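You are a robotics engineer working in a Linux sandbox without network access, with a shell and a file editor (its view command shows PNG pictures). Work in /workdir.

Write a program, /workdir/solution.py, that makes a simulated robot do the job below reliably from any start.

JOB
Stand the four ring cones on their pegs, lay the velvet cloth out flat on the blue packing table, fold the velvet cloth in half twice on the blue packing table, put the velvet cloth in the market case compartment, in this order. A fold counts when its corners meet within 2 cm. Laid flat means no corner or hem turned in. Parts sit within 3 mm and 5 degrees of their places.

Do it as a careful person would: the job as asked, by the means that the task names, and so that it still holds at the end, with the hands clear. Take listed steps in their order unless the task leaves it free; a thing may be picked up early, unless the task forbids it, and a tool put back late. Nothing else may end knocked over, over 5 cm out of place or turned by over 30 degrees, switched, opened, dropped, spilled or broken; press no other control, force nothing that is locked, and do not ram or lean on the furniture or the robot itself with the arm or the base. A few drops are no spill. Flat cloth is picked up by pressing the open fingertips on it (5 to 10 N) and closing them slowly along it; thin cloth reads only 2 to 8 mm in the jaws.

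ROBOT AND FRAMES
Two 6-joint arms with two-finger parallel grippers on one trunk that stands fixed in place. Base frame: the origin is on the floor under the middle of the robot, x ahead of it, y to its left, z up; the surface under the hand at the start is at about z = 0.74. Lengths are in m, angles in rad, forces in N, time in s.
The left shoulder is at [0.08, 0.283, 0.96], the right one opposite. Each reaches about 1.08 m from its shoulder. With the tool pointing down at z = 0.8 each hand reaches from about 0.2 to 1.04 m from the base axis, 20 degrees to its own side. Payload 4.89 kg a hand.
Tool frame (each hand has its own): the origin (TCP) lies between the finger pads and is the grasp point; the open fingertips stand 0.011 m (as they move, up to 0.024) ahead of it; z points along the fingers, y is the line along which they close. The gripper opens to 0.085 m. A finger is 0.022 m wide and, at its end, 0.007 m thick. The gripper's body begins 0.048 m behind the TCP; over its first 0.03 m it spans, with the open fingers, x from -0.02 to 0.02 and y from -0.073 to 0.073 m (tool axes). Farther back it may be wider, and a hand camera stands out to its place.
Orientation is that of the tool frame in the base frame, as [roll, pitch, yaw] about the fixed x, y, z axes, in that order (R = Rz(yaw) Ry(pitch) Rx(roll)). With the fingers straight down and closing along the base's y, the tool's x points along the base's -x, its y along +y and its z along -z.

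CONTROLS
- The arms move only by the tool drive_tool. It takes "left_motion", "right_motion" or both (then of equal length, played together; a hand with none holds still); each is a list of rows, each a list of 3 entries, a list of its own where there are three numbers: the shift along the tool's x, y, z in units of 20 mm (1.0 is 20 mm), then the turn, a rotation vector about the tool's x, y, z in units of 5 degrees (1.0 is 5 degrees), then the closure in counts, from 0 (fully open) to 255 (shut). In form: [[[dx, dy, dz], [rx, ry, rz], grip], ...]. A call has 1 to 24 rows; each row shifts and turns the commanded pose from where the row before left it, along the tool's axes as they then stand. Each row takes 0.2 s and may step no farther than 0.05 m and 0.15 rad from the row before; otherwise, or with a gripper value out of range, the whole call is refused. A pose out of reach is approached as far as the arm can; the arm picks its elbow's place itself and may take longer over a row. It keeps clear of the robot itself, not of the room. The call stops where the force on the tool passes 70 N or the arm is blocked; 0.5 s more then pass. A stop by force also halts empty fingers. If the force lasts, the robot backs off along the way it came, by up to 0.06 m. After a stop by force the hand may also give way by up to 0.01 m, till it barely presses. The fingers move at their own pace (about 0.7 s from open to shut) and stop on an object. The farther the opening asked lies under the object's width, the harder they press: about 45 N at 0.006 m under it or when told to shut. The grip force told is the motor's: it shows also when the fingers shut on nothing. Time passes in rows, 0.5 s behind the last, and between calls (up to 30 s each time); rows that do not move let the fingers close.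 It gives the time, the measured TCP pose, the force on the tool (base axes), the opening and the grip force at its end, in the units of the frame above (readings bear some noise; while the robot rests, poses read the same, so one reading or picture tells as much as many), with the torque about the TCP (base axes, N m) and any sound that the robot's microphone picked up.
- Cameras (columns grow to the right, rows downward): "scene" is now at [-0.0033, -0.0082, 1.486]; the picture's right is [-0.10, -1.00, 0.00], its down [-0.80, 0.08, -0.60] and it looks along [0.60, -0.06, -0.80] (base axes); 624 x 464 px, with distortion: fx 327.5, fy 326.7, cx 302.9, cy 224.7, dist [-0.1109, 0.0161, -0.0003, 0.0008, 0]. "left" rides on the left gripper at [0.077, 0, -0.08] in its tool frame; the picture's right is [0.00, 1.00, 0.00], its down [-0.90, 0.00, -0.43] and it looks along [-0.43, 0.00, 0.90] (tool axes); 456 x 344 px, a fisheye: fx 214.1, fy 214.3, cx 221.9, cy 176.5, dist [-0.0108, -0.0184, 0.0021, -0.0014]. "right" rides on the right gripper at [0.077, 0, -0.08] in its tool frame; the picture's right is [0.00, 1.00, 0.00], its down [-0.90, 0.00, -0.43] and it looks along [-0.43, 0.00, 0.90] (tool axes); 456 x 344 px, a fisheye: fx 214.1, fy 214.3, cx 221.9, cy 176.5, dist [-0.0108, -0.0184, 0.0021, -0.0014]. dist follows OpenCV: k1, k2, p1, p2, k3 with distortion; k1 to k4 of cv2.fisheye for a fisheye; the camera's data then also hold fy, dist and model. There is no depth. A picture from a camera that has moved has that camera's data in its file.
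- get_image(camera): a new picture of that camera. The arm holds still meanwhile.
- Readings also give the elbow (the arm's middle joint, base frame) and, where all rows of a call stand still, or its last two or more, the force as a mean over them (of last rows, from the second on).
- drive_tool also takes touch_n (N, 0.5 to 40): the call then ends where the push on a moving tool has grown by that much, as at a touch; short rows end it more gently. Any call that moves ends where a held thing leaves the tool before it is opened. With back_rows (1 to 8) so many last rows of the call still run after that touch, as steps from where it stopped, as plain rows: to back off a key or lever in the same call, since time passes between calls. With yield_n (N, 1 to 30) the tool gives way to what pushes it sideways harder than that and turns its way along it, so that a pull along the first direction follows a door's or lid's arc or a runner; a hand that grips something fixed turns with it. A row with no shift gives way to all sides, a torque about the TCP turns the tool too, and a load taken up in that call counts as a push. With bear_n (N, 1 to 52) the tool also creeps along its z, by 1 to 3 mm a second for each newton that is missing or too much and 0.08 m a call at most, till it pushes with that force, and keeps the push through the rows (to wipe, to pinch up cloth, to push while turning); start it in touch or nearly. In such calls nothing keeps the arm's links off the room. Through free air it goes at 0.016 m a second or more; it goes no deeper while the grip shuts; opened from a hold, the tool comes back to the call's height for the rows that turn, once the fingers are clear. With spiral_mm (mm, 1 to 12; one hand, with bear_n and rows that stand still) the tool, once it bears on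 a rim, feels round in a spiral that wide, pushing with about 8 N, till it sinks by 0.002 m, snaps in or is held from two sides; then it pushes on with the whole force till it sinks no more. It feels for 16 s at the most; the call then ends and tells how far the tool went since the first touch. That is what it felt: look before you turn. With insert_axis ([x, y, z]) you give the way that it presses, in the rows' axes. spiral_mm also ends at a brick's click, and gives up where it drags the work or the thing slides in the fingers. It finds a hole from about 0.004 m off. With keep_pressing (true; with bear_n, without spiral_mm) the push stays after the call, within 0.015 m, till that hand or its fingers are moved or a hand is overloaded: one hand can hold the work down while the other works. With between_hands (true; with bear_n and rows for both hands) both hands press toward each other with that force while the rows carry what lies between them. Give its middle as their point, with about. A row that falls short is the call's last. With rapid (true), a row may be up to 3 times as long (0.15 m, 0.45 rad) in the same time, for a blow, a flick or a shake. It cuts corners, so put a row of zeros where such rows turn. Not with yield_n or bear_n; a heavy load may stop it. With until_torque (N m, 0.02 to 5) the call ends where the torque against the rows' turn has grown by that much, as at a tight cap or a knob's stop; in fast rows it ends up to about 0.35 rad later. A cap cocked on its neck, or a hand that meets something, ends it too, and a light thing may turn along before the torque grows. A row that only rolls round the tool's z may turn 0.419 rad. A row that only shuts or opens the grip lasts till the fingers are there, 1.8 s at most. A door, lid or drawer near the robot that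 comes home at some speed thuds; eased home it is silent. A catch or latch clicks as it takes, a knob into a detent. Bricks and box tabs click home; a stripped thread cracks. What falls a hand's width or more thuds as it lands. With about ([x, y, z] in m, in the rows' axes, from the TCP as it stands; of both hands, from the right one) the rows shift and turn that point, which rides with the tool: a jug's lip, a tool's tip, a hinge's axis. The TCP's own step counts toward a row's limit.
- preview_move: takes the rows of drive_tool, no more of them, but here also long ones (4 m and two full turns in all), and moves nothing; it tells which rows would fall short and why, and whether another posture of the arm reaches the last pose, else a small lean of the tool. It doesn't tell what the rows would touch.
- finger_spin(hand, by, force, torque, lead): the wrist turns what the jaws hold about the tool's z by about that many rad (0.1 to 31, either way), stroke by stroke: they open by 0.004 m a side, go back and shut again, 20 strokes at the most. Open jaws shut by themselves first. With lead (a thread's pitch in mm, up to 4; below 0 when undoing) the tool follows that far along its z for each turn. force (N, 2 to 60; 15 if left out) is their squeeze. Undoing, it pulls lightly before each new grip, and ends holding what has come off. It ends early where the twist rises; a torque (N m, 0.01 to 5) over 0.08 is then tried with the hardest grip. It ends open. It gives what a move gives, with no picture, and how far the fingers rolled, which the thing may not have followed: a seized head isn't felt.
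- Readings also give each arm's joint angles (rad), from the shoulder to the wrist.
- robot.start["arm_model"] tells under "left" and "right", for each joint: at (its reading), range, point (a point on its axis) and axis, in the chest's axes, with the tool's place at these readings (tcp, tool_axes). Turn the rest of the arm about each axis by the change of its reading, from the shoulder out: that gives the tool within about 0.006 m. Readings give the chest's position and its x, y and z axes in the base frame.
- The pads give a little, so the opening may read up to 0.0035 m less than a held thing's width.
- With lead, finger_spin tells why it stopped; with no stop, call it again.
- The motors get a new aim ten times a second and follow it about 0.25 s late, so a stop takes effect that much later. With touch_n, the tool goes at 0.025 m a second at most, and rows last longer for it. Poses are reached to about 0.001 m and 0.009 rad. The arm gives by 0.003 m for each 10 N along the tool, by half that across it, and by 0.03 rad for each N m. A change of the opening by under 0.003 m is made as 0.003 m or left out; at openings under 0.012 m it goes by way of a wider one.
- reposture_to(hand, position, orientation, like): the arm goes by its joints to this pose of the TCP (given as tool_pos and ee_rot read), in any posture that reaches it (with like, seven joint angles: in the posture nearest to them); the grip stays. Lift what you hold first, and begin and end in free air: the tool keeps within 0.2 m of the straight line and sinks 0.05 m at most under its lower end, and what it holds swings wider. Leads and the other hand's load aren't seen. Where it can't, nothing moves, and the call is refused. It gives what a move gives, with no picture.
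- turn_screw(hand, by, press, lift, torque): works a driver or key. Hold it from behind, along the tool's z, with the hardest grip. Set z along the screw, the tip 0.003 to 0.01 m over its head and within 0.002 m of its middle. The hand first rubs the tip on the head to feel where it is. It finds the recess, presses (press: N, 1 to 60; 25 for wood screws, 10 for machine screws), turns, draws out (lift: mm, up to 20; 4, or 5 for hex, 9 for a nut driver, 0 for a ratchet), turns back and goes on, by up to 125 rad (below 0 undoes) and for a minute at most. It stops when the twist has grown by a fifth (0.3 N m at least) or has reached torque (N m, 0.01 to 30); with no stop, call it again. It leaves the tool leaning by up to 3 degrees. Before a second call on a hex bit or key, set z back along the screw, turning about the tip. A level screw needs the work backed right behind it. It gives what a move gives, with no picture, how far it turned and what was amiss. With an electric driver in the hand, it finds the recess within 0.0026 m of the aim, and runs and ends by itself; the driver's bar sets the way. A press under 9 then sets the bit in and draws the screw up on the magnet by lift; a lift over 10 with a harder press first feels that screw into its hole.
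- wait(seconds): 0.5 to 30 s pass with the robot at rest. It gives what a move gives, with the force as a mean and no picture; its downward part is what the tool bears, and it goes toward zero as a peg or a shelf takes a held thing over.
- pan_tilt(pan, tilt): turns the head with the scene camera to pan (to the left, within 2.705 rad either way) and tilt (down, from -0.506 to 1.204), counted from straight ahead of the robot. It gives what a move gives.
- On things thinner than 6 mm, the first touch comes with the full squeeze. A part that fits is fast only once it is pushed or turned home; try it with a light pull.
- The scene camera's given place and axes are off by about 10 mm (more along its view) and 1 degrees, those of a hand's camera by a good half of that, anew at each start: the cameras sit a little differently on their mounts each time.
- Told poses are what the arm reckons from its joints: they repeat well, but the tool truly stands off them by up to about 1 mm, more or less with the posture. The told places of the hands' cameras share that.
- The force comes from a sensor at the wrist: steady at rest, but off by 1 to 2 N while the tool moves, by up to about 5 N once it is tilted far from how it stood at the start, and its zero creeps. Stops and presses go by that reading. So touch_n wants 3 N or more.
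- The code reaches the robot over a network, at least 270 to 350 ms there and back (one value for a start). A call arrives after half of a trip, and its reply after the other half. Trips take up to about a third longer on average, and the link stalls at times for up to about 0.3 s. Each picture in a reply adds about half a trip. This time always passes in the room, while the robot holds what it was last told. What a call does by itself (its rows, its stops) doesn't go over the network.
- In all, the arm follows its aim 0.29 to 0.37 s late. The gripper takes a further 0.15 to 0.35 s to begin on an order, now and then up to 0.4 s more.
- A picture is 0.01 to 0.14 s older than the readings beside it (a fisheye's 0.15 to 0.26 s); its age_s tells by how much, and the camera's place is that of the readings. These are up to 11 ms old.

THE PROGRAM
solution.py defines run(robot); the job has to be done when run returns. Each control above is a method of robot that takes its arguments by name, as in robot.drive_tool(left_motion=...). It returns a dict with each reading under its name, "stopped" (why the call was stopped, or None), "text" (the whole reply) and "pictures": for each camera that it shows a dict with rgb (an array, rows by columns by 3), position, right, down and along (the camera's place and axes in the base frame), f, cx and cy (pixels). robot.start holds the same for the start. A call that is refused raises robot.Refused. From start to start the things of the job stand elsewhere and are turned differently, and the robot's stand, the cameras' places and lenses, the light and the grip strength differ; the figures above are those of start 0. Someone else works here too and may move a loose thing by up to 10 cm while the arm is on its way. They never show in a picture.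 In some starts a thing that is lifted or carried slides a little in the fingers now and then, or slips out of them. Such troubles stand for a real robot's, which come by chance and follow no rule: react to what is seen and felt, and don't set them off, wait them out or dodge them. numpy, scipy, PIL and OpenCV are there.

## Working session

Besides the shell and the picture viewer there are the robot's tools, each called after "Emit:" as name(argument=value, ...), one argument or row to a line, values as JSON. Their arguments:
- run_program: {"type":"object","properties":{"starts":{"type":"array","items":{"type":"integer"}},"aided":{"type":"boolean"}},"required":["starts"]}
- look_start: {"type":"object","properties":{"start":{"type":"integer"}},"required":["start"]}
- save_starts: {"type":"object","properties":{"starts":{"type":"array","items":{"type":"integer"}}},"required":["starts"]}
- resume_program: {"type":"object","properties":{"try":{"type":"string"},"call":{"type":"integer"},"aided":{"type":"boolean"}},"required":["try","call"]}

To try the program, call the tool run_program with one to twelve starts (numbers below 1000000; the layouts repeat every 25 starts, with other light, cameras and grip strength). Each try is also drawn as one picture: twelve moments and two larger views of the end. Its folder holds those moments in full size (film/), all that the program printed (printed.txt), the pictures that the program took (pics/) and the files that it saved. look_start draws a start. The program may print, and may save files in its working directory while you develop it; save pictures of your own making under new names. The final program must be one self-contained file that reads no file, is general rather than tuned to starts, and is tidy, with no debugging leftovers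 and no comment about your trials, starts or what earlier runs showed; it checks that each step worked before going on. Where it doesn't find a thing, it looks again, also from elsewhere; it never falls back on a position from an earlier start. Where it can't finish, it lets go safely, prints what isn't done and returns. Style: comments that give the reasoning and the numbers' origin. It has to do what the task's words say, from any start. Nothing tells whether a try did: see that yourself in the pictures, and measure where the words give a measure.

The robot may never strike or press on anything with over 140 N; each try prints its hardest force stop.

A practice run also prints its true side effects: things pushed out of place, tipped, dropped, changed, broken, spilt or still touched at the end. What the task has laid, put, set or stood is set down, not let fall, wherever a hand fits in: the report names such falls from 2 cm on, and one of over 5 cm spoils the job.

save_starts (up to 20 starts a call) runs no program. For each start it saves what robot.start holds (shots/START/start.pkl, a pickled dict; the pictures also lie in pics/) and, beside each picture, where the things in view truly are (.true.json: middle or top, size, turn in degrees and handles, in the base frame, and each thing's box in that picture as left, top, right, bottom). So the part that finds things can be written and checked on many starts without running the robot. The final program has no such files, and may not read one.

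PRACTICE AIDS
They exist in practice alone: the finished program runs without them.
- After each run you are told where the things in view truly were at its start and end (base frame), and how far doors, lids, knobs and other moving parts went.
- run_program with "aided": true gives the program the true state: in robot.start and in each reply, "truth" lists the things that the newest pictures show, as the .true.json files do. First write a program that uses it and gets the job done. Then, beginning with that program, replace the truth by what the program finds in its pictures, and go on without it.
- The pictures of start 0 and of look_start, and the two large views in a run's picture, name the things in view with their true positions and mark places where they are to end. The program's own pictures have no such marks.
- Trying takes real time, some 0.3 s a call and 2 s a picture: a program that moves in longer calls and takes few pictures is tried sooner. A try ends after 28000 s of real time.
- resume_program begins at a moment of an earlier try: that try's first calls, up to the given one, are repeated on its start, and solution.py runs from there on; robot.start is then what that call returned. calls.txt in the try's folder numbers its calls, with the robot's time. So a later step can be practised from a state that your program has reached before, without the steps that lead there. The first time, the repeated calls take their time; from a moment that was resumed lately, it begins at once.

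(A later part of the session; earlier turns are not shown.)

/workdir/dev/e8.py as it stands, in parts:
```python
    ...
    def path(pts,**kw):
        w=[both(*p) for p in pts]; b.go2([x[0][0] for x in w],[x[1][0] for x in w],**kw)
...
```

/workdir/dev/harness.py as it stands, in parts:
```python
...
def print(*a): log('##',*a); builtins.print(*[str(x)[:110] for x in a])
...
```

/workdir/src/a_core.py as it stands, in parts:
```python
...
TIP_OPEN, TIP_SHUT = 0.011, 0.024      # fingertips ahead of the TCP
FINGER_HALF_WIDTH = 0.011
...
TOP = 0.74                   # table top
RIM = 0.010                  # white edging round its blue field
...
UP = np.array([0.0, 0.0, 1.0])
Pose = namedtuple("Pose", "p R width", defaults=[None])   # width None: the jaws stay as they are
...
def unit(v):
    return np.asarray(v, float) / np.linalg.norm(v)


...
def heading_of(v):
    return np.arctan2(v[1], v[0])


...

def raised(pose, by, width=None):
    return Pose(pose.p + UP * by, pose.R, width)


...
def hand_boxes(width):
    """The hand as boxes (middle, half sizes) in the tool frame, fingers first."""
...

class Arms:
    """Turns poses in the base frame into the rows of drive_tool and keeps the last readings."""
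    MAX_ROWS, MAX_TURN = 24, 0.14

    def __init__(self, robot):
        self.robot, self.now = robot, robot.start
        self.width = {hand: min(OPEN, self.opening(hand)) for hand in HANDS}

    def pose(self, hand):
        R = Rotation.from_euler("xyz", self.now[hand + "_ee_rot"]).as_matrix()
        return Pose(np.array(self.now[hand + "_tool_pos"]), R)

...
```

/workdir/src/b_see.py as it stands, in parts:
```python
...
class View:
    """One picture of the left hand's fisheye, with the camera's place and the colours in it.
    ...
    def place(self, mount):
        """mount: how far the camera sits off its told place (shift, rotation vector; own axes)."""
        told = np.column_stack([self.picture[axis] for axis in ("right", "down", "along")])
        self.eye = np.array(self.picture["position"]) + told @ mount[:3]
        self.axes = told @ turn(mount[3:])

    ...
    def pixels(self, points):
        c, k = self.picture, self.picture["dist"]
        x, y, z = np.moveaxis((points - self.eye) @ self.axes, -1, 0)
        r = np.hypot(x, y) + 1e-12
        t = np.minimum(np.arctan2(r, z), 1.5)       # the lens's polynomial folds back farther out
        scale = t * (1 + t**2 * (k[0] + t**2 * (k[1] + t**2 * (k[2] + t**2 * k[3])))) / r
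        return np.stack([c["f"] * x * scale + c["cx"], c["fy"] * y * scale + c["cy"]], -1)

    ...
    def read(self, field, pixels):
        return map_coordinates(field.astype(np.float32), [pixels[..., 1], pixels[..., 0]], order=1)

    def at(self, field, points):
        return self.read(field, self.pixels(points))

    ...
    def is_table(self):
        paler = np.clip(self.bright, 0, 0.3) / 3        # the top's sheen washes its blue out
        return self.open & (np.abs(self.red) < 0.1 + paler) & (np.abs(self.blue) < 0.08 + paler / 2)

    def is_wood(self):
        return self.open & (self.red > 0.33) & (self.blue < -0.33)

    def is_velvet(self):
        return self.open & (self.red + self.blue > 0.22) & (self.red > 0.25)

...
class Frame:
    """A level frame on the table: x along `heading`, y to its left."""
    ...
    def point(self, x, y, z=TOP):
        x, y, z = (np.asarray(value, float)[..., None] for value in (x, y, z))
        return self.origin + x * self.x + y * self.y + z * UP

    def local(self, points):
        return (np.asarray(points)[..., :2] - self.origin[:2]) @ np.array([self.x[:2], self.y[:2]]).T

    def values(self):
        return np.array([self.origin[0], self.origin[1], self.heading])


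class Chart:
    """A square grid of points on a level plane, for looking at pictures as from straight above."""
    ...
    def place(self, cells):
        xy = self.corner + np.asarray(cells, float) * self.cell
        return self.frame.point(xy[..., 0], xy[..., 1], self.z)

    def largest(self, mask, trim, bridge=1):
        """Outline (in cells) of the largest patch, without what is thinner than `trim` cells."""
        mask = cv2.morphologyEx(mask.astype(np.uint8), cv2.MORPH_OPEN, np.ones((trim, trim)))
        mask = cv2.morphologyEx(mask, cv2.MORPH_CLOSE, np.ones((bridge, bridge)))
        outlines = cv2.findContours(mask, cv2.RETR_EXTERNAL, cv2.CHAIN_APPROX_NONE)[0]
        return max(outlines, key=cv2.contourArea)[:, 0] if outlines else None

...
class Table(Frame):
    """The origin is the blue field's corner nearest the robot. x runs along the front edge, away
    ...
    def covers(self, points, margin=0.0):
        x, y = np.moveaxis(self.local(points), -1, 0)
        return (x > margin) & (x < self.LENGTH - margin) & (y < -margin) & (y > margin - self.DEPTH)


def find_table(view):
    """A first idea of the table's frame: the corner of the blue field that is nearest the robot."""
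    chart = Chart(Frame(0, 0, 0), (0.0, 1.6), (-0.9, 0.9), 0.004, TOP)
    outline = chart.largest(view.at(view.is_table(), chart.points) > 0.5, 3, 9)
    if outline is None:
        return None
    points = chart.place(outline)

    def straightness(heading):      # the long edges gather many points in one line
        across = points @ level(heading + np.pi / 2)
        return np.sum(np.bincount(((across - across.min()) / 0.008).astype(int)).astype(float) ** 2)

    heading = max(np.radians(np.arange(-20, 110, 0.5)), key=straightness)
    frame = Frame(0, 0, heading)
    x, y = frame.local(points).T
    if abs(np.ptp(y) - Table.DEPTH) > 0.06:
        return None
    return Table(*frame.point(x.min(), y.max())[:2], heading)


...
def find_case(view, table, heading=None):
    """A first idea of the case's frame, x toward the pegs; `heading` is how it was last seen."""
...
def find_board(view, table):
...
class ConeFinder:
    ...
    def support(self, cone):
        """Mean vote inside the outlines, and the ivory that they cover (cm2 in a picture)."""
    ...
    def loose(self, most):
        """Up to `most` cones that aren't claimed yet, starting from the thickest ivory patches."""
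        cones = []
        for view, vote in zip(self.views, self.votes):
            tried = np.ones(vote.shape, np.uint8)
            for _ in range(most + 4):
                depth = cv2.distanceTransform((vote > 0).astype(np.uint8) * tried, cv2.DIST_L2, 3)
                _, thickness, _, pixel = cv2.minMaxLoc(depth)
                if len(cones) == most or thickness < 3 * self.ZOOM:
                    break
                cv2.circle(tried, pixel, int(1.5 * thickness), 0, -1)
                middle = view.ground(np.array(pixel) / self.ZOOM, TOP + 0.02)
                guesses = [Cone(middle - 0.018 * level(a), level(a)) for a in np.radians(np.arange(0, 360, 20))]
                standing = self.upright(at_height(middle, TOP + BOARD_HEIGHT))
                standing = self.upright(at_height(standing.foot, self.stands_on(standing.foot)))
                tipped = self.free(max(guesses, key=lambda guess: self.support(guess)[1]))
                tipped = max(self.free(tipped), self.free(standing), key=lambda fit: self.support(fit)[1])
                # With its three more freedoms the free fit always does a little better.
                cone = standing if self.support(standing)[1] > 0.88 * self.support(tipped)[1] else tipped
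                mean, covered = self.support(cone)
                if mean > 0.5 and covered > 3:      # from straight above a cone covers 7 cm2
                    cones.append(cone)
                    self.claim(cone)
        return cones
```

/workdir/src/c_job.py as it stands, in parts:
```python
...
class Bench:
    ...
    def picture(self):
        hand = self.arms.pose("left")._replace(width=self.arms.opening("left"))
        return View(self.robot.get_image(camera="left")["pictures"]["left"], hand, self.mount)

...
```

```bash
cd /workdir; for e in 9 10 12 13 11; do echo "== e$e"; cat dev/e$e.py; done; cat dev/show.py dev/oshow.py dev/vs.py dev/t2.py; ls runs
```

```text
== e9
def run(robot):
    b=Bot(robot); t0=time.time(); k=variant(robot)
    mode={1:1,5:2,10:3,12:4,18:1,21:3}[k]
    b.go2([([0.55,0.3,1.0],)],[(W(-0.79,0.1,1.05),down(D(45)))],step=0.05,turn=0.145)
    cones_aided(b,True,k==5)
    ue=UV(thing(b,'market case')['centre'])[0]-0.14
    if mode in(2,3): slide_case(b,-0.335-ue)
    print('cones done: calls',b.n,b.last['t'],time.time()-t0)
    p3=W(0.168-0.029,-0.012-0.006); p2=W(-0.064+0.024,-0.031+0.002)
    yl=D(-34) if k!=18 else D(56)
    Rl=closeR([p3[0],p3[1],0.77],yl+np.pi/2); Rr=leanR('right',[p2[0]-0.003,p2[1]-0.002,0.768],D(37),toward=D(37))
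    pinch(b,p3,0,R=Rl); b.say('left')
    b.go('right',(W(-0.4,0.0,1.0),down(D(37),0.2)),(W(-0.15,-0.02,0.9),Rr),step=0.05,turn=0.145)
    pinch(b,p2,0,R=Rr,h='right',w=0.04); b.say('right')
    b.pic('scene','a')
    S=0.225
    def pair(u,v,z,th,S=S,g=None):
        d=np.array([np.cos(D(th)),np.sin(D(th))])*S/2; pl,pr=W(u+d[0],v+d[1],z),W(u-d[0],v-d[1],z)
        return pl,leanR('left',pl,yl+D(th),lim=0.803),pr,leanR('right',pr,D(37+th),lim=0.803),g
    both(b,[pair(0.04,-0.03,0.83,0,0.2),pair(-0.02,-0.04,0.98,0,0.22),pair(-0.12,-0.03,1.12,0),pair(-0.3,0.05,1.13,0)])
    b.pic('scene','b'); print(np.round(own(b),3).tolist(),b.last['left_ft_force'],b.last['right_ft_force'],b.last['left_opening'],b.last['right_opening'])
    g=b.counts(0.05)
    if mode==1:
        both(b,[pair(-0.35,0.1,1.13,45),pair(-0.42,0.1,1.12,90),pair(-0.42,0.1,1.03,90),pair(-0.45,0.1,0.97,90),pair(-0.62,0.1,0.82,90),pair(-0.71,0.1,0.77,90)])
    if mode==2:
        both(b,[pair(-0.49,0.05,1.13,0),pair(-0.49,0.02,1.03,0),pair(-0.49,0.05,0.97,0),pair(-0.49,0.22,0.82,0),pair(-0.49,0.32,0.77,0)])
    if mode==3:
        both(b,[pair(-0.49,0.31,1.13,0),pair(-0.49,0.31,0.85,0),pair(-0.49,0.24,0.8,0),pair(-0.49,0.0,0.79,0),pair(-0.49,-0.03,0.768,0)])
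    if mode==4:
        both(b,[pair(-0.35,0.1,1.13,45),pair(-0.5,0.1,1.12,90),pair(-0.7,0.1,1.1,90),pair(-0.7,0.1,0.85,90),pair(-0.63,0.1,0.8,90),pair(-0.46,0.1,0.79,90),pair(-0.44,0.1,0.768,90)])
    b.pic('scene','c')
    b.go2([(None,None,g),(b.pose('left')[0]+[0,0,0.1],None,None,3)],[(None,None,g),(b.pose('right')[0]+[0,0,0.1],None,None,3)])
    b.go('right',(W(-0.79,0.1,1.05),down(D(45))))
    look(b,'d',-0.5,0.1)
    print('real',time.time()-t0)
== e10
def run(robot):
    b=Bot(robot); t0=time.time(); Z=[0,0,0]
    b.pic('left')
    o=own(b)[:,:2]
    d=unit(o[0]-o[1]); n=np.array([-d[1],d[0]]); a=np.arctan2(d[1],d[0])
    pl,pr=o[0]-d*0.03+n*0.02,o[1]+d*0.03+n*0.02
    Rl,Rr=down(a+np.pi),down(a)
    Rl=down(a-np.pi/2); Rr=down(a)
    both(b,[(tipTCP(pl,Rl,0.07),Rl,tipTCP(pr,Rr,0.07),Rr,255)],step=0.045); both(b,[(tipTCP(pl,Rl,0.005),Rl,tipTCP(pr,Rr,0.005),Rr,255)],step=0.02)
    b.play({h:[[Z,Z,255]]*5 for h in('left','right')},bear_n=4); st(b,'press')
    (pl,Rl),(pr,Rr)=b.pose('left'),b.pose('right'); S=np.linalg.norm(pl-pr); T=Rot.from_euler('z',D(45)-a).as_matrix()
    both(b,[(W(-0.49+S/2,-0.035,pl[2]),T@Rl,W(-0.49-S/2,-0.035,pr[2]),T@Rr)],step=0.012,bear_n=4); st(b,'dragged')
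    park(b); look(b,'a',-0.5,0.1)
    push_case(b,0.12); print(thing(b,'market case'))
    o=look(b,'b',-0.5,0.1); o=own(b)[:,:2]
    ml,mr=(o[2]+o[3])/2,(o[0]+o[1])/2; e=unit(ml-mr); a=np.arctan2(e[1],e[0])
    pinch2(b,ml-e*0.018,down(a-np.pi),mr+e*0.018,down(a))
    shift(b,(0,0,0.03),(0,0,0.165,0.002)); st(b,'up'); b.pic('scene','c'); print(np.round(own(b),3).tolist())
    shift(b,(0,0,-0.02),(-0.03,0,-0.055),(-0.125,0,-0.14),(-0.135,0,-0.158)); st(b,'down'); b.pic('scene','d')
    g=b.counts(0.04); b.go2([(None,None,g)],[(None,None,g)]); shift(b,(-0.03,0,0.01))
    park(b); look(b,'e',-0.5,0.1)
    print('real',time.time()-t0)
== e12
def run(robot):
    b=Bot(robot); t0=time.time(); Z=[0,0,0]; P=((0,1),(3,2))
    b.pic('left'); o=own(b)[:,:2]
    ml,mr=(o[2]+o[3])/2,(o[0]+o[1])/2; e=unit(ml-mr); a=np.arctan2(e[1],e[0])
    pinch2(b,ml-e*0.018,down(a-np.pi),mr+e*0.018,down(a),say=1)
    shift(b,(0,0,0.03),(0,0,0.15,0.002)); st(b,'up'); gaps(b,'up',P); b.pic('left','a'); b.pic('right','b')
    track(b,(-0.69,None,0.915),(-0.69,None,0.785),(-0.65,None,0.775),(-0.48,None,0.772)); st(b,'edge'); gaps(b,'edge',P)
    track(b,(-0.53,None,0.85),(-0.6,None,0.915),(-0.5,None,0.88),(-0.35,None,0.772)); gaps(b,'lay',P)
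    track(b,(-0.43,None,0.9),(-0.69,None,0.915),(-0.69,None,0.785),(-0.65,None,0.775),(-0.48,None,0.772)); gaps(b,'edge',P)
    g=b.counts(0.04); b.go2([(None,None,g)],[(None,None,g)]); gaps(b,'open',P); shift(b,(0.03,0,0.01)); gaps(b,'wipe',P)
    park(b); look(b,'e',-0.5,0.1); gaps(b,'end',P)
    print('real',time.time()-t0)
== e13
def run(robot):
    b=Bot(robot); t0=time.time(); Z=[0,0,0]
    b.pic('left'); o=own(b)[:,:2]
    m=o.mean(0); n=unit(o[2]+o[3]-o[0]-o[1]); e=np.array([n[1],-n[0]]); a=np.arctan2(e[1],e[0]); L=D(10)
    pinch2(b,m+e*(0.146-0.008),down(a-np.pi,L),m+e*0.008,down(a,L),n=10,say=1)
    b.pic('left','a'); b.pic('right','b')
    shift(b,(0,0,0.03),(0,0,0.15,0.0)); st(b,'up'); gaps(b,'up'); b.pic('left','c'); b.pic('right','d')
    track(b,(None,0.30,0.915),(None,0.30,0.785),(None,0.26,0.777),(None,0.08,0.774)); st(b,'edge'); gaps(b,'edge')
    g=b.counts(0.04); b.go2([(None,None,g)],[(None,None,g)]); gaps(b,'open'); shift(b,(0,-0.03,0.01))
    park(b); look(b,'e',-0.5,0.1); gaps(b,'end')
    print('real',time.time()-t0)
== e11
def gaps(b,tag):
    o=own(b); print(tag,'gaps',[round(np.linalg.norm(o[i]-o[j])*1000) for i,j in((0,1),(2,3),(0,3),(1,2),(0,2),(1,3))],'z',o[:,2])
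def run(robot):
    b=Bot(robot); t0=time.time(); Z=[0,0,0]
    b.pic('left')
    o=own(b)[:,:2]
    m=o.mean(0); n=unit(o[2]+o[3]-o[0]-o[1]); e=np.array([n[1],-n[0]]); a=np.arctan2(e[1],e[0]); L=D(14)
    pinch2(b,m-e*0.014,down(a-np.pi,L),m-e*(0.143-0.014),down(a,L))
    shift(b,(0,0,0.03),(0,0,0.165,0.002)); st(b,'up'); b.pic('scene','c'); gaps(b,'up')
    shift(b,(0,-0.05,-0.01),(0,-0.03,-0.035),(0,0.12,-0.14),(0,0.135,-0.158)); st(b,'down'); b.pic('scene','d')
    g=b.counts(0.04); b.go2([(None,None,g)],[(None,None,g)]); shift(b,(0,0.03,0.01))
    park(b); look(b,'e',-0.5,0.1); gaps(b,'fold2')
    push_case(b,-0.14); look(b,'f',-0.45,0.1)
    o=own(b)[:,:2]; m=o.mean(0); (pl,Rl),(pr,Rr)=b.pose('left'),b.pose('right'); q=m+n*0.118
    pinch2(b,q-e*0.014,down(a-np.pi,L),q-e*(0.143-0.014),down(a,L),w=0.045)
    shift(b,(0,-0.01,0.02),(0,-0.09,0.11),(0,-0.09,0.19)); st(b,'up'); b.pic('scene','g'); gaps(b,'up')
    c=UV(thing(b,'market case compartment')['top']); p=UV((b.pose('left')[0]+b.pose('right')[0])/2); d=c-p
    shift(b,(d[0],d[1]-0.075,0),(d[0],d[1]-0.07,-0.06),(d[0],d[1]+0.045,-0.16),(d[0],d[1]+0.052,-0.178)); st(b,'down')
    g=b.counts(0.04); b.go2([(None,None,g)],[(None,None,g)])
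    park(b); look(b,'h',c[0],c[1]); gaps(b,'in')
    print('real',time.time()-t0)
import sys,pickle,cv2,numpy as np
# show.py out scale cols files...
out,sc,cols=sys.argv[1],float(sys.argv[2]),int(sys.argv[3]); ims=[]
for f in sys.argv[4:]:
    crop=None
    if '@' in f: f,c=f.split('@'); crop=[int(x) for x in c.split(',')]
    im=pickle.load(open(f,'rb'))[0]['rgb'][:,:,::-1] if f.endswith('pkl') else cv2.imread(f)
    if crop: im=im[crop[1]:crop[3],crop[0]:crop[2]]
    im=cv2.resize(im,None,fx=sc,fy=sc,interpolation=cv2.INTER_CUBIC if sc>=1 else cv2.INTER_AREA).copy()
    cv2.putText(im,f.split('/')[-1][:-4],(3,14),0,0.5,(0,255,255),1); ims.append(im)
H=max(i.shape[0] for i in ims); W=max(i.shape[1] for i in ims)
ims=[np.pad(i,((0,H-i.shape[0]),(0,W-i.shape[1]),(0,0))) for i in ims]
while len(ims)%cols: ims.append(ims[0]*0)
cv2.imwrite('view/'+out+'.png',np.vstack([np.hstack(ims[i:i+cols]) for i in range(0,len(ims),cols)]))
import sys; sys.path.insert(0,'dev')
from base import *
# oshow.py out res cols files...
out,res,cols=sys.argv[1],float(sys.argv[2])/1000,int(sys.argv[3]); ims=[]
import os; box=eval(os.environ.get("BOX","(-0.7,-0.2,-0.22,0.3)"))
for f in sys.argv[4:]:
    d=pickle.load(open(f,'rb')); im=ortho(d[0],box,res)[:,:,::-1].copy()
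    for t in d[1].get('truth',[]):
        if t['name']=='velvet cloth':
            for i,q in enumerate(UV(np.array(t['own_corners']))):
                c=(int((q[0]-box[0])/res),int((box[3]-q[1])/res)); cv2.circle(im,c,2,(0,255,0),-1); cv2.putText(im,str(i),(c[0]+3,c[1]-3),0,0.4,(0,255,0),1)
            cv2.putText(im,str(t['lies_open']),(3,30),0,0.45,(0,255,255),1)
    cv2.putText(im,f.replace('runs/','')[:-4],(3,14),0,0.45,(0,255,255),1); ims.append(im)
while len(ims)%cols: ims.append(ims[0]*0)
cv2.imwrite('view/'+out+'.png',np.vstack([np.hstack(ims[i:i+cols]) for i in range(0,len(ims),cols)]))
import cv2,numpy as np,sys
I=[cv2.imread(f'view/{n}.png') for n in sys.argv[1:]]; w=max(i.shape[1] for i in I); cv2.imwrite('view/a.png',np.vstack([np.pad(i,((0,0),(0,w-i.shape[1]),(0,0))) for i in I]))
from t1 import *
tb=Table(0.2444,-0.0458,np.radians(45)); ims=[]
for f in ['012_start1/row','012_start1/pre0','012_start1/done','012_start12/row','012_start12/done','012_start18/cal0','012_start18/pre3','012_start18/done','012_start5/row']:
    v=load('runs/'+f+'.pkl'); vote=ConeFinder([v],tb).votes[0][::3,::3]; im=v.picture['rgb'][:,:,::-1].copy()//2
    im[v.is_table()]=(120,60,0); im[v.is_wood()]=(0,70,120); im[v.is_velvet()]=(120,0,120); im[vote==0]//=2; im[vote>0]=(255*vote[vote>0])[:,None]*[0.6,1,1]; ims.append(im)
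cv2.imwrite('view/a.png',np.vstack([np.hstack(ims[i:i+3]) for i in (0,3,6)]))
003_start0
004_start0
005_start0
006_start0
006_start1
006_start2
006_start3
007_start0
008_start1
009_start1
009_start10
009_start12
009_start18
009_start21
009_start5
010_start1
010_start10
010_start12
010_start18
010_start21
010_start5
011_start1
011_start10
011_start12
011_start18
011_start21
011_start5
012_start1
012_start10
012_start12
012_start18
012_start21
012_start5
013_start5
014_start5
015_start5
016_start5
017_start5
018_start0
018_start17
018_start21
018_start5
```

```bash
cd /workdir; python3 dev/show.py a 0.8 4 runs/018_start21/p0{0,1,2,3}.pkl runs/018_start0/p0{0,5,6}.pkl runs/018_start17/p06.pkl
```

```text
(no output)
```

View /workdir/view/a.png

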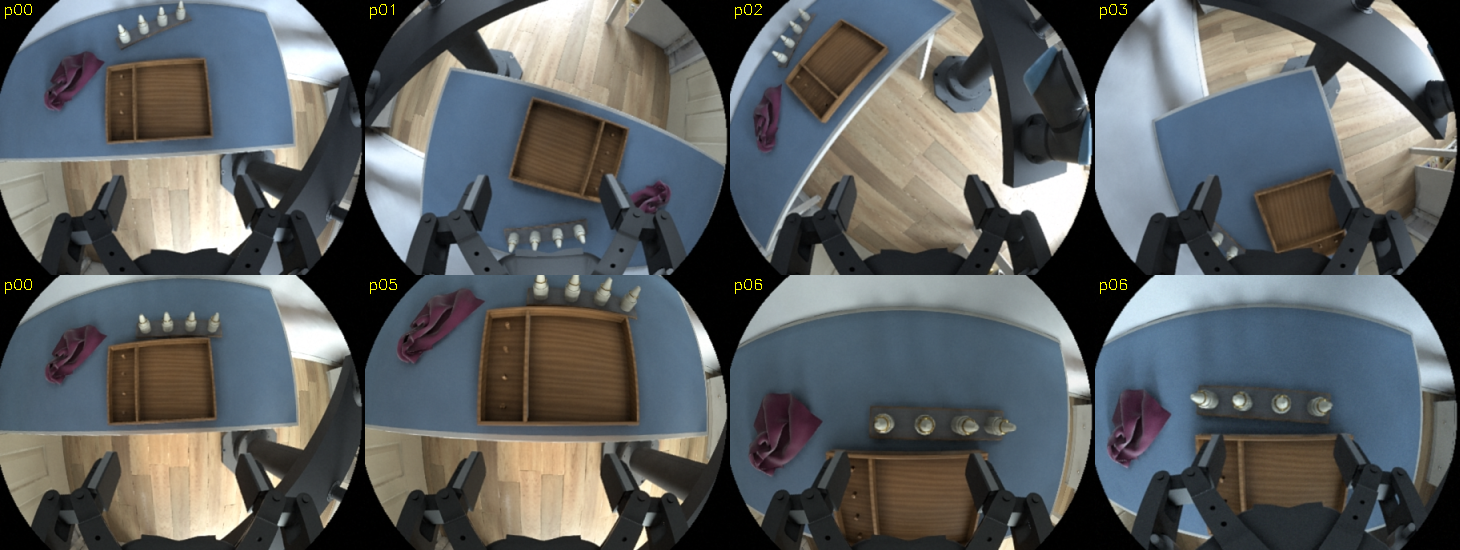

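```bash
cd /workdir; cat > dev/t1.py <<'EOF'
import sys,glob,pickle,time; sys.path.insert(0,'dev')
exec(''.join(open(f).read() for f in sorted(glob.glob('src/*.py'))))
np.set_printoptions(precision=4,suppress=True,linewidth=170)
def load(f,mount=None,hand='left'):
    d=pickle.load(open(f,'rb')); cam,r,l=d[:3]
    if mount is None: mount=d[3] if len(d)>3 and d[3] is not None else np.zeros(6)
    v=View(cam,Pose(np.array(l[hand+'_tool_pos']),Rotation.from_euler('xyz',l[hand+'_ee_rot']).as_matrix(),l[hand+'_opening']),mount); v.truth=r.get('truth',[]); v.last=l
    v.T={}
    for t in v.truth: v.T.setdefault(t['name'],[]).append(t)
    return v
TB=Table(0.260,-0.047,np.radians(45))
def masks(v,tb=TB):
    im=v.picture['rgb'][:,:,::-1].copy()//2
    im[v.is_table()]=(120,60,0); im[v.is_wood()]=(0,70,120); im[v.is_velvet()]=(120,0,120); return im
def sheet(ims,cols,name='a'):
    H=max(i.shape[0] for i in ims); W=max(i.shape[1] for i in ims)
    ims=[np.pad(i,((0,H-i.shape[0]),(0,W-i.shape[1]),(0,0))) for i in ims]
    while len(ims)%cols: ims.append(ims[0]*0)
    cv2.imwrite('view/'+name+'.png',np.vstack([np.hstack(ims[i:i+cols]) for i in range(0,len(ims),cols)]))
EOF
cat > /tmp/t.py <<'EOF'
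import sys; sys.path.insert(0,'dev')
from t1 import *
ims=[]
for f in ['018_start21/p00','018_start21/p01','018_start21/p02','018_start21/p03','018_start0/p00','018_start5/p00']:
    v=load('runs/'+f+'.pkl'); tb=find_table(v); print(f,tb and tb.values(), tb and find_case(v,tb)); ims.append(masks(v))
sheet(ims,3)
EOF
python3 /tmp/t.py
```

```text
018_start21/p00 None None
018_start21/p01 None None
018_start21/p02 None None
018_start21/p03 [ 0.2641 -0.0447  0.7592] None
018_start0/p00 [ 0.2509 -0.0383  0.7679] <t1.Frame object at 0x7fbdc6241130>
018_start5/p00 [ 0.2596 -0.0387  0.7767] <t1.Frame object at 0x7fbdabbfc050>
```

View /workdir/view/a.png

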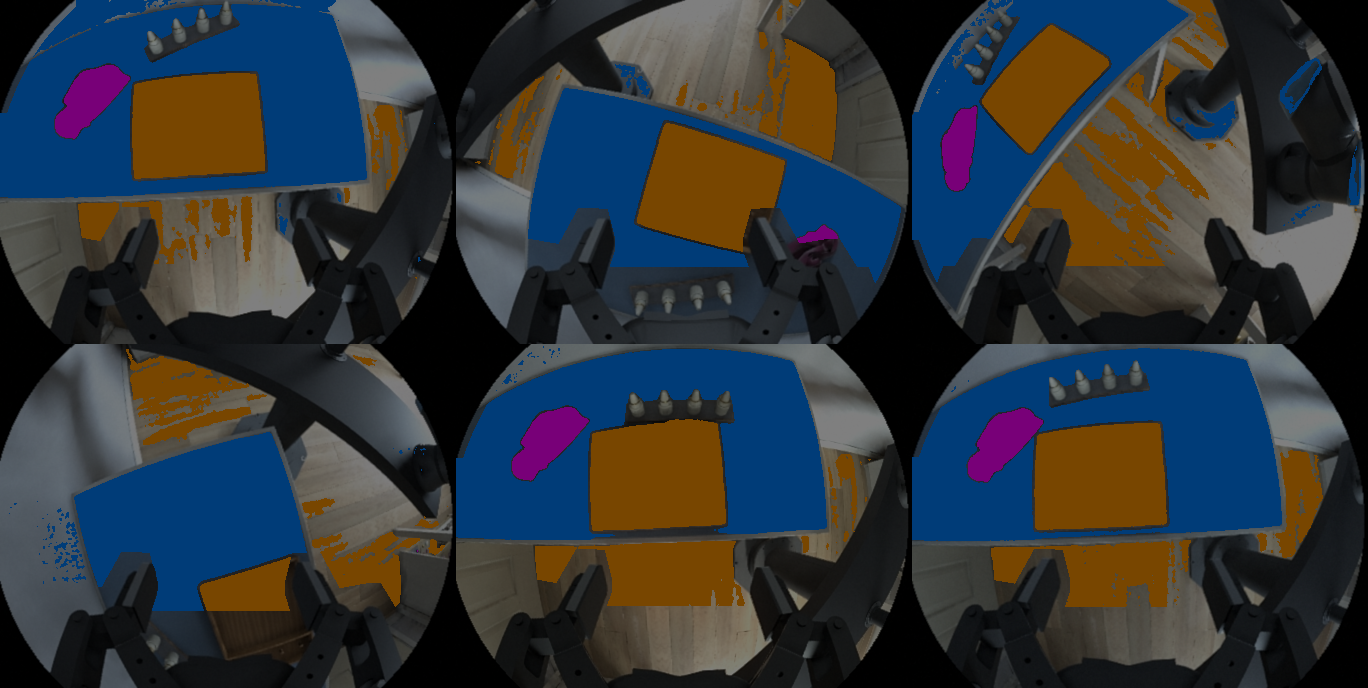

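```bash
cd /workdir; cat > /tmp/t.py <<'EOF'
import sys,json; sys.path.insert(0,'dev')
from t1 import *
for f in ['018_start21/p00','018_start0/p00','018_start5/p00','018_start17/p00']:
    v=load('runs/'+f+'.pkl')
    for name,(xs,ys) in dict(wall=((0.1,0.6),(-0.75,-0.6)),rear=((0.0,0.9),(-0.5,-0.45)),far=((0.9,1.2),(-0.45,-0.05)),near=((0.03,0.15),(-0.45,-0.05))).items():
        P=Chart(TB,xs,ys,0.01,TOP).points; ok=v.at(v.open,P)>0.9
        if ok.sum(): print(f,name,*[np.round(np.percentile(v.at(m,P)[ok],[5,50,95]),2) for m in (v.red,v.blue,v.bright)])
for s in range(25):
    T={}
    for fn in glob.glob(f'shots/{s}/pics/*.true.json'):
        d=json.load(open(fn)); d=d if isinstance(d,list) else d.get('things',d)
        for t in d: T.setdefault(t['name'],[]).append(t)
    if s==0: print(T.keys(),{k:v[0] for k,v in T.items() if 'board' in k})
    c=T['market case'][0]; b=[v[0] for k,v in T.items() if 'board' in k][0]
    def cor(t,L,W):
        F=Frame(*t['centre'][:2],np.radians(t['yaw'])); return TB.local(F.point(np.array([1,1,-1,-1])*L/2,np.array([1,-1,-1,1])*W/2))
    C,B=cor(c,.28,.22),cor(b,.25,.056)
    print(s,'case x',np.round([C[:,0].min(),C[:,0].max()],3),'y',np.round([C[:,1].min(),C[:,1].max()],3),round(c['yaw']+135,1),'board x',np.round([B[:,0].min(),B[:,0].max()],3),'y',np.round([B[:,1].min(),B[:,1].max()],3),round((b['yaw']+45)%180-90,1),'gap',round(C[:,1].min()-B[:,1].max(),3))
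EOF
python3 /tmp/t.py
```

```text
018_start21/p00 rear [-0.02 -0.01  0.16] [-0.15  0.01  0.02] [-0.15 -0.01  0.38]
018_start21/p00 far [-0.01 -0.    0.01] [-0.01  0.    0.01] [-0.1  -0.08 -0.05]
018_start21/p00 near [-0.03 -0.01 -0.  ] [0.01 0.01 0.02] [0.11 0.14 0.17]
018_start0/p00 rear [-0.03 -0.01  0.03] [-0.04 -0.    0.01] [-0.08  0.02  0.21]
018_start0/p00 far [-0.02 -0.01  0.01] [-0.02 -0.01  0.  ] [-0.14 -0.08 -0.05]
018_start0/p00 near [-0.02 -0.01  0.01] [-0.    0.01  0.02] [0.11 0.15 0.19]
018_start5/p00 rear [-0.02 -0.01  0.04] [-0.04  0.    0.01] [-0.1  -0.01  0.22]
018_start5/p00 far [-0.02 -0.    0.01] [-0.01  0.    0.01] [-0.13 -0.09 -0.07]
018_start5/p00 near [-0.02 -0.01 -0.  ] [-0.01 -0.    0.  ] [0.14 0.17 0.2 ]
018_start17/p00 rear [-0.02 -0.01  0.01] [-0.01  0.    0.01] [-0.21  0.    0.11]
018_start17/p00 far [-0.01  0.    0.02] [-0.01 -0.    0.01] [0.05 0.09 0.12]
018_start17/p00 near [-0.02 -0.01  0.01] [-0.01  0.    0.01] [-0.07 -0.02  0.01]
dict_keys(['market case', 'ring cone', 'velvet cloth', 'blue packing table', 'market case compartment', 'grey cone board']) {'grey cone board': {'name': 'grey cone board', 'centre': [0.723, 0.008, 0.743], 'size': [0.25, 0.056, 0.006], 'yaw': -136.0, 'tilt': 0, 'foot_top_z': [0.74, 0.746], 'box': [236, 162, 307, 208]}}
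0 case x [0.282 0.565] y [-0.242 -0.017] 1.0 board x [0.241 0.492] y [-0.319 -0.258] -1.0 gap 0.016
1 case x [0.276 0.57 ] y [-0.248 -0.009] -4.0 board x [0.314 0.57 ] y [-0.421 -0.31 ] 13.0 gap 0.062
2 case x [0.224 0.511] y [-0.255 -0.025] 2.0 board x [0.294 0.544] y [-0.365 -0.309] 0.0 gap 0.054
3 case x [0.231 0.519] y [-0.236 -0.007] -2.0 board x [0.305 0.559] y [-0.38  -0.303] 5.0 gap 0.066Traceback (most recent call last):
  File "/tmp/t.py", line 14, in <module>
    c=T['market case'][0]; b=[v[0] for k,v in T.items() if 'board' in k][0]
                             ~~~~~~~~~~~~~~~~~~~~~~~~~~~~~~~~~~~~~~~~~~~^^^
IndexError: list index out of range
```

```bash
cd /workdir; sed -i "s/c=T\['market case'\]\[0\]; b=\[v\[0\] for k,v in T.items() if 'board' in k\]\[0\]/c=T['market case'][0]; b=T.get('grey cone board',[None])[0]\n    if b is None: print(s,'no board'); continue/; s/^for f in \[.*/for f in []:/" /tmp/t.py; python3 /tmp/t.py | tail -21
cat > /tmp/t3.py <<'EOF'
import sys,json; sys.path.insert(0,'dev')
from t1 import *
v=load('runs/018_start21/p00.pkl')
for y in range(0,24,2): print(y,[np.round([m[y,x] for m in (v.red,v.blue,v.bright)],2).tolist() for x in (120,200,280)])
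EOF
python3 /tmp/t3.py
```

```text
4 no board
5 case x [0.311 0.591] y [-0.24 -0.02] 0.0 board x [0.325 0.579] y [-0.408 -0.326] 6.0 gap 0.086
6 case x [0.237 0.528] y [-0.261 -0.026] -3.0 board x [0.285 0.54 ] y [-0.397 -0.306] 8.0 gap 0.046
7 no board
8 no board
9 case x [0.211 0.509] y [-0.257 -0.013] -5.0 board x [0.332 0.583] y [-0.356 -0.296] 1.0 gap 0.039
10 case x [0.239 0.527] y [-0.241 -0.011] -2.0 board x [0.272 0.528] y [-0.419 -0.305] -14.0 gap 0.064
11 no board
12 case x [0.242 0.526] y [-0.249 -0.024] 1.0 board x [0.289 0.541] y [-0.435 -0.282] 24.0 gap 0.033
13 case x [0.246 0.547] y [-0.258 -0.01 ] 6.0 board x [0.289 0.545] y [-0.393 -0.286] -12.0 gap 0.028
14 case x [0.257 0.555] y [-0.263 -0.02 ] 5.0 board x [0.289 0.545] y [-0.372 -0.278] 9.0 gap 0.015
15 case x [0.231 0.522] y [-0.246 -0.012] -3.0 board x [0.273 0.523] y [-0.433 -0.273] 26.0 gap 0.027
16 case x [0.263 0.547] y [-0.242 -0.017] -1.0 board x [0.324 0.576] y [-0.375 -0.31 ] -2.0 gap 0.068
17 case x [0.233 0.517] y [-0.257 -0.032] 1.0 board x [0.273 0.525] y [-0.344 -0.275] -3.0 gap 0.019
18 case x [0.266 0.55 ] y [-0.233 -0.008] -1.0 board x [0.309 0.56 ] y [-0.396 -0.336] 1.0 gap 0.103
19 case x [0.222 0.505] y [-0.234 -0.009] 1.0 board x [0.285 0.535] y [-0.42  -0.264] -25.0 gap 0.03
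20 no board
21 case x [0.286 0.566] y [-0.255 -0.035] 0.0 board x [0.306 0.557] y [-0.474 -0.321] 24.0 gap 0.066
22 case x [0.229 0.516] y [-0.247 -0.017] 2.0 board x [0.266 0.52 ] y [-0.414 -0.279] 19.0 gap 0.032
23 case x [0.27  0.554] y [-0.257 -0.033] -1.0 board x [0.285 0.541] y [-0.368 -0.277] -8.0 gap 0.02
24 case x [0.287 0.57 ] y [-0.228 -0.004] 1.0 board x [0.291 0.545] y [-0.333 -0.26 ] 4.0 gap 0.031
0 [[0.15000000596046448, -0.11999999731779099, 0.6600000262260437], [0.1599999964237213, -0.14000000059604645, 0.18000000715255737], [0.15000000596046448, -0.11999999731779099, 0.5400000214576721]]
2 [[0.15000000596046448, -0.11999999731779099, 0.6600000262260437], [0.1599999964237213, -0.15000000596046448, 0.10999999940395355], [0.15000000596046448, -0.12999999523162842, 0.4699999988079071]]
4 [[0.15000000596046448, -0.11999999731779099, 0.6600000262260437], [0.14000000059604645, -0.14000000059604645, 0.03999999910593033], [0.15000000596046448, -0.12999999523162842, 0.33000001311302185]]
6 [[0.14000000059604645, -0.11999999731779099, 0.6700000166893005], [0.05999999865889549, -0.07000000029802322, -0.17000000178813934], [0.10999999940395355, -0.10000000149011612, 0.17000000178813934]]
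8 [[0.15000000596046448, -0.11999999731779099, 0.6600000262260437], [0.12999999523162842, -0.14000000059604645, 0.1599999964237213], [0.019999999552965164, -0.019999999552965164, -0.009999999776482582]]
10 [[0.15000000596046448, -0.11999999731779099, 0.6700000166893005], [0.1899999976158142, -0.20000000298023224, 0.5899999737739563], [-0.009999999776482582, 0.009999999776482582, 0.009999999776482582]]
12 [[0.15000000596046448, -0.11999999731779099, 0.6700000166893005], [0.1899999976158142, -0.2199999988079071, 0.6299999952316284], [-0.009999999776482582, 0.009999999776482582, 0.03999999910593033]]
14 [[0.15000000596046448, -0.12999999523162842, 0.6499999761581421], [0.1899999976158142, -0.23000000417232513, 0.6000000238418579], [-0.019999999552965164, 0.009999999776482582, 0.05000000074505806]]
16 [[0.15000000596046448, -0.14000000059604645, 0.5400000214576721], [0.20000000298023224, -0.23999999463558197, 0.5699999928474426], [-0.009999999776482582, 0.019999999552965164, 0.03999999910593033]]
18 [[0.15000000596046448, -0.12999999523162842, 0.3199999928474426], [0.2199999988079071, -0.27000001072883606, 0.4099999964237213], [-0.009999999776482582, 0.019999999552965164, 0.05000000074505806]]
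20 [[0.09000000357627869, -0.05999999865889549, 0.07000000029802322], [0.20999999344348907, -0.25, 0.5], [-0.019999999552965164, 0.009999999776482582, 0.03999999910593033]]
22 [[0.0, 0.009999999776482582, -0.009999999776482582], [0.1899999976158142, -0.23999999463558197, 0.550000011920929], [-0.019999999552965164, 0.019999999552965164, 0.029999999329447746]]
```

```bash
cd /workdir; python3 - <<'EOF'
import re
p='src/a_core.py'; s=open(p).read()
s=s.replace('''def raised(pose, by, width=None):
    return Pose(pose.p + UP * by, pose.R, width)
''','''def raised(pose, by):
    return pose._replace(p=pose.p + UP * by)


def fingertips_at(spot, R, width):
    """The pose that brings the lowest edge of the shut fingertips to `spot`."""
    edge = -np.clip(5 * R[2, 0], -1, 1) * FINGER_HALF_WIDTH * R[:, 0]
    return Pose(spot - TIP_SHUT * R[:, 2] - edge, R, width)
''')
s=s.replace('''class Arms:''','''def hand_balls(pose):
    """A hand as an obstacle to the other one."""
    boxes = hand_boxes(pose.width)
    return np.c_[pose.p + boxes[:, 0] @ pose.R.T, boxes[:, 1].max(1)]


class Arms:''')
open(p,'w').write(s)
p='src/b_see.py'; s=open(p).read()
s=s.replace('''    outline = chart.largest(view.at(view.is_table(), chart.points) > 0.5, 3, 9)
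''','''    blue = view.is_table() & (view.red < 0.09)      # a white wall in daylight reads 0.15
    outline = chart.largest(view.at(blue, chart.points) > 0.5, 3, 9)
''')
s=s.replace('''    if abs(np.ptp(y) - Table.DEPTH) > 0.06:
        return None
    return Table(*frame.point(x.min(), y.max())[:2], heading)
''','''    if np.ptp(y) < 0.8 * Table.DEPTH:
        return None
    return Table(*frame.point(x[y > y.max() - 0.8 * Table.DEPTH].min(), y.max())[:2], heading)
''')
s=s.replace('''                # With its three more freedoms the free fit always does a little better.
                cone = standing if self.support(standing)[1] > 0.88 * self.support(tipped)[1] else tipped
''','''                # With its three more freedoms the free fit always does a little better, and a cone
                # that leans by less than 25 degrees rights itself.
                fallen = tipped.axis[2] < 0.85 and 0.88 * self.support(tipped)[1] > self.support(standing)[1]
                cone = tipped if fallen else standing
''')
s+='''

Corner = namedtuple("Corner", "point inward angle")


class Cloth:
    """The cloth's outline: points about 1 mm apart that run anticlockwise."""

    def __init__(self, points):
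        lengths = np.r_[0, np.cumsum(np.linalg.norm(np.diff(points, axis=0), axis=1))]
        even = np.stack([np.interp(np.arange(0, lengths[-1], 0.001), lengths, axis) for axis in points.T], 1)
        even = gaussian_filter1d(even, 1.5, axis=0, mode="wrap")
        area = np.sum(np.cross(even, np.roll(even, -1, axis=0))[:, 2]) / 2
        self.points, self.area = even if area > 0 else even[::-1], abs(area)
        self.middle = (even.min(0) + even.max(0)) / 2
        along = np.roll(self.points, -4, axis=0) - np.roll(self.points, 4, axis=0)
        self.outward = np.cross(along, UP) / np.linalg.norm(along, axis=1)[:, None]

    def depth(self, point):
        """How far a point lies inside the outline."""
        return cv2.pointPolygonTest(self.points[:, :2].astype(np.float32), (float(point[0]), float(point[1])), True)

    def corners(self):
        """The places where the outline turns outward sharply, judged over 25 mm on either side."""
        ahead, behind = (np.roll(self.points, shift, axis=0) - self.points for shift in (-25, 25))
        angles = np.arctan2(np.cross(ahead, behind)[:, 2], np.sum(ahead * behind, axis=1)) % (2 * np.pi)
        sharpest = np.all([angles <= np.roll(angles, shift) for shift in range(-20, 21)], axis=0)
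        return [Corner(self.points[i], unit(unit(ahead[i]) + unit(behind[i])), angles[i])
                for i in np.nonzero(sharpest & (angles < np.radians(140)))[0]]

    def quadrangle(self):
        """The points where the lines of the four sides cross, anticlockwise."""
        box = cv2.boxPoints(cv2.minAreaRect(self.points[:, :2].astype(np.float32))).astype(float)
        box = box[np.argsort([heading_of(corner - box.mean(0)) for corner in box])]
        lines = []
        for a, b in zip(box, np.roll(box, -1, axis=0)):
            along = unit(b - a)
            share = (self.points[:, :2] - a) @ along / np.linalg.norm(b - a)
            outer = (self.points[:, :2] - box.mean(0)) @ [along[1], -along[0]] > 0
            side = self.points[outer & (np.abs(share - 0.5) < 0.42), :2]
            if len(side) < 5:
                side = np.array([a, b])
            dx, dy, x, y = cv2.fitLine(side.astype(np.float32), cv2.DIST_L1, 0, 1e-4, 1e-3).ravel()
            lines.append([dy, -dx, dx * y - dy * x])
        crossings = np.cross(np.roll(lines, 1, axis=0), lines)
        return np.c_[crossings[:, :2] / crossings[:, 2:], np.full(4, self.points[0, 2])]

    def hems(self, direction):
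        """The quadrangle's corners, beginning with the right one of the side that faces `direction`."""
        corners = self.quadrangle()
        return np.roll(corners, -np.argmax((corners + np.roll(corners, -1, axis=0)) @ direction), axis=0)

    def missing_corner(self):
        """How far the outline stays behind the worst corner of its quadrangle."""
        return max(-self.depth(corner) for corner in self.quadrangle())

    def agrees_with(self, view, near):
        """Whether the outline round the point `near` is still where a new picture shows it."""
        close = np.linalg.norm(self.points - near, axis=1) < 0.07
        inside, outside = (self.points[close] + self.outward[close] * way for way in (-0.008, 0.012))
        seen = (view.at(view.open, inside) > 0.9) & (view.at(view.open, outside) > 0.9)
        same = (view.at(view.is_velvet(), inside) > 0.5) & (view.at(view.is_velvet(), outside) < 0.5)
        return np.count_nonzero(same & seen) >= 0.5 * np.count_nonzero(seen)


def find_cloth(view, table, z):
    """The cloth, as far as it is over the table, and whether the picture shows all of it."""
    chart = table.chart(0.001, z, RIM)
    outline = chart.largest(view.at(view.is_velvet(), chart.points) > 0.5, 4, 7)
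    if outline is None or cv2.contourArea(outline) < 2000:      # mm2; a tight heap covers 10000
        return None, False
    cloth = Cloth(chart.place(outline))
    around = cloth.points + 0.006 * cloth.outward
    return cloth, bool(np.all(view.at(view.open, around[table.covers(around)]) > 0.5))
'''
open(p,'w').write(s)
EOF
cat > /tmp/t.py <<'EOF'
import sys,json; sys.path.insert(0,'dev')
from t1 import *
ims=[]
def ortho(v,cl,xs=(-0.03,0.45),ys=(-0.4,0.06),z=TOP):
    ch=Chart(TB,xs,ys,0.001,z); px=v.pixels(ch.points).astype(np.float32); im=cv2.remap(v.picture['rgb'],px[...,0],px[...,1],cv2.INTER_CUBIC)[:,:,::-1].copy()
    f=lambda p:tuple(((TB.local(p)-[xs[0],ys[0]])*1000).round().astype(int).tolist())
    if cl:
        for p in cl.points[::4]: cv2.circle(im,f(p),0,(0,255,255),-1)
        for c in cl.corners(): cv2.line(im,f(c.point),f(c.point+0.027*c.inward),(0,255,0),1)
        for p in cl.quadrangle(): cv2.circle(im,f(p),3,(255,255,0),1)
    for t in v.T.get('velvet cloth',[]):
        for p in t['own_corners']: cv2.circle(im,f(np.array(p)),2,(0,0,255),-1)
    return im[::-1].copy()
for f,z in [('018_start0/p05',0),('018_start17/p06',0),('012_start5/d',0.002),('013_start5/b',0.002),('015_start5/e',0.005),('017_start5/e',0.01)]:
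    v=load('runs/'+f+'.pkl'); t0=time.time(); cl,whole=find_cloth(v,TB,TOP+z); q=cl.quadrangle()
    print(f,whole,round(cl.area,4),np.linalg.norm(q-np.roll(q,1,0),axis=1),round(cl.missing_corner(),4),[(np.round(TB.local(c.point),3).tolist(),round(np.degrees(c.angle))) for c in cl.corners()],round(time.time()-t0,2))
    ims.append(ortho(v,cl,xs=(0.45,0.93) if z==0 else (-0.03,0.45),z=TOP+z))
    if 1: print('   board',(lambda b:b and (TB.local(b.origin),np.degrees(b.heading)))(find_board(v,TB)),[(TB.local(np.array(t['centre'])),t['yaw']) for t in v.T.get('grey cone board',[])])
sheet(ims,3)
EOF
python3 /tmp/t.py
```

```text
018_start0/p05 True 0.0321 [0.2639 0.1961 0.1527 0.1268] 0.0485 [([0.755, -0.346], 123), ([0.78, -0.331], 135), ([0.814, -0.272], 113), ([0.85, -0.236], 116), ([0.751, -0.15], 120), ([0.707, -0.176], 139), ([0.592, -0.287], 92), ([0.654, -0.347], 137)] 0.16
   board None [(array([ 0.3663, -0.2885]), -136.0)]
018_start17/p06 True 0.0322 [0.1876 0.1996 0.2456 0.1614] 0.0244 [([0.813, -0.27], 111), ([0.862, -0.175], 117), ([0.757, -0.145], 137), ([0.589, -0.286], 86)] 0.1
   board None [(array([ 0.3988, -0.3097]), -138.0)]
012_start5/d True 0.0467 [0.2181 0.1809 0.3603 0.2073] 0.0659 [([0.342, -0.129], 92), ([0.318, 0.009], 98), ([0.029, 0.008], 86), ([0.05, -0.165], 98)] 0.08
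   board None []
013_start5/b True 0.0859 [0.2932 0.2882 0.2962 0.2945] 0.0029 [([0.308, -0.31], 100), ([0.316, -0.02], 99), ([0.025, -0.012], 96), ([0.019, -0.304], 96)] 0.07
   board None []
015_start5/e True 0.0425 [0.2933 0.1441 0.2903 0.1467] 0.0045 [([0.182, -0.304], 95), ([0.187, -0.015], 95), ([0.045, -0.011], 99), ([0.04, -0.302], 97)] 0.08
   board None []
017_start5/e True 0.0216 [0.1468 0.1454 0.1451 0.1508] 0.006 [([0.182, -0.19], 108), ([0.186, -0.052], 108), ([0.041, -0.05], 100), ([0.04, -0.192], 97)] 0.08
   board None []
```

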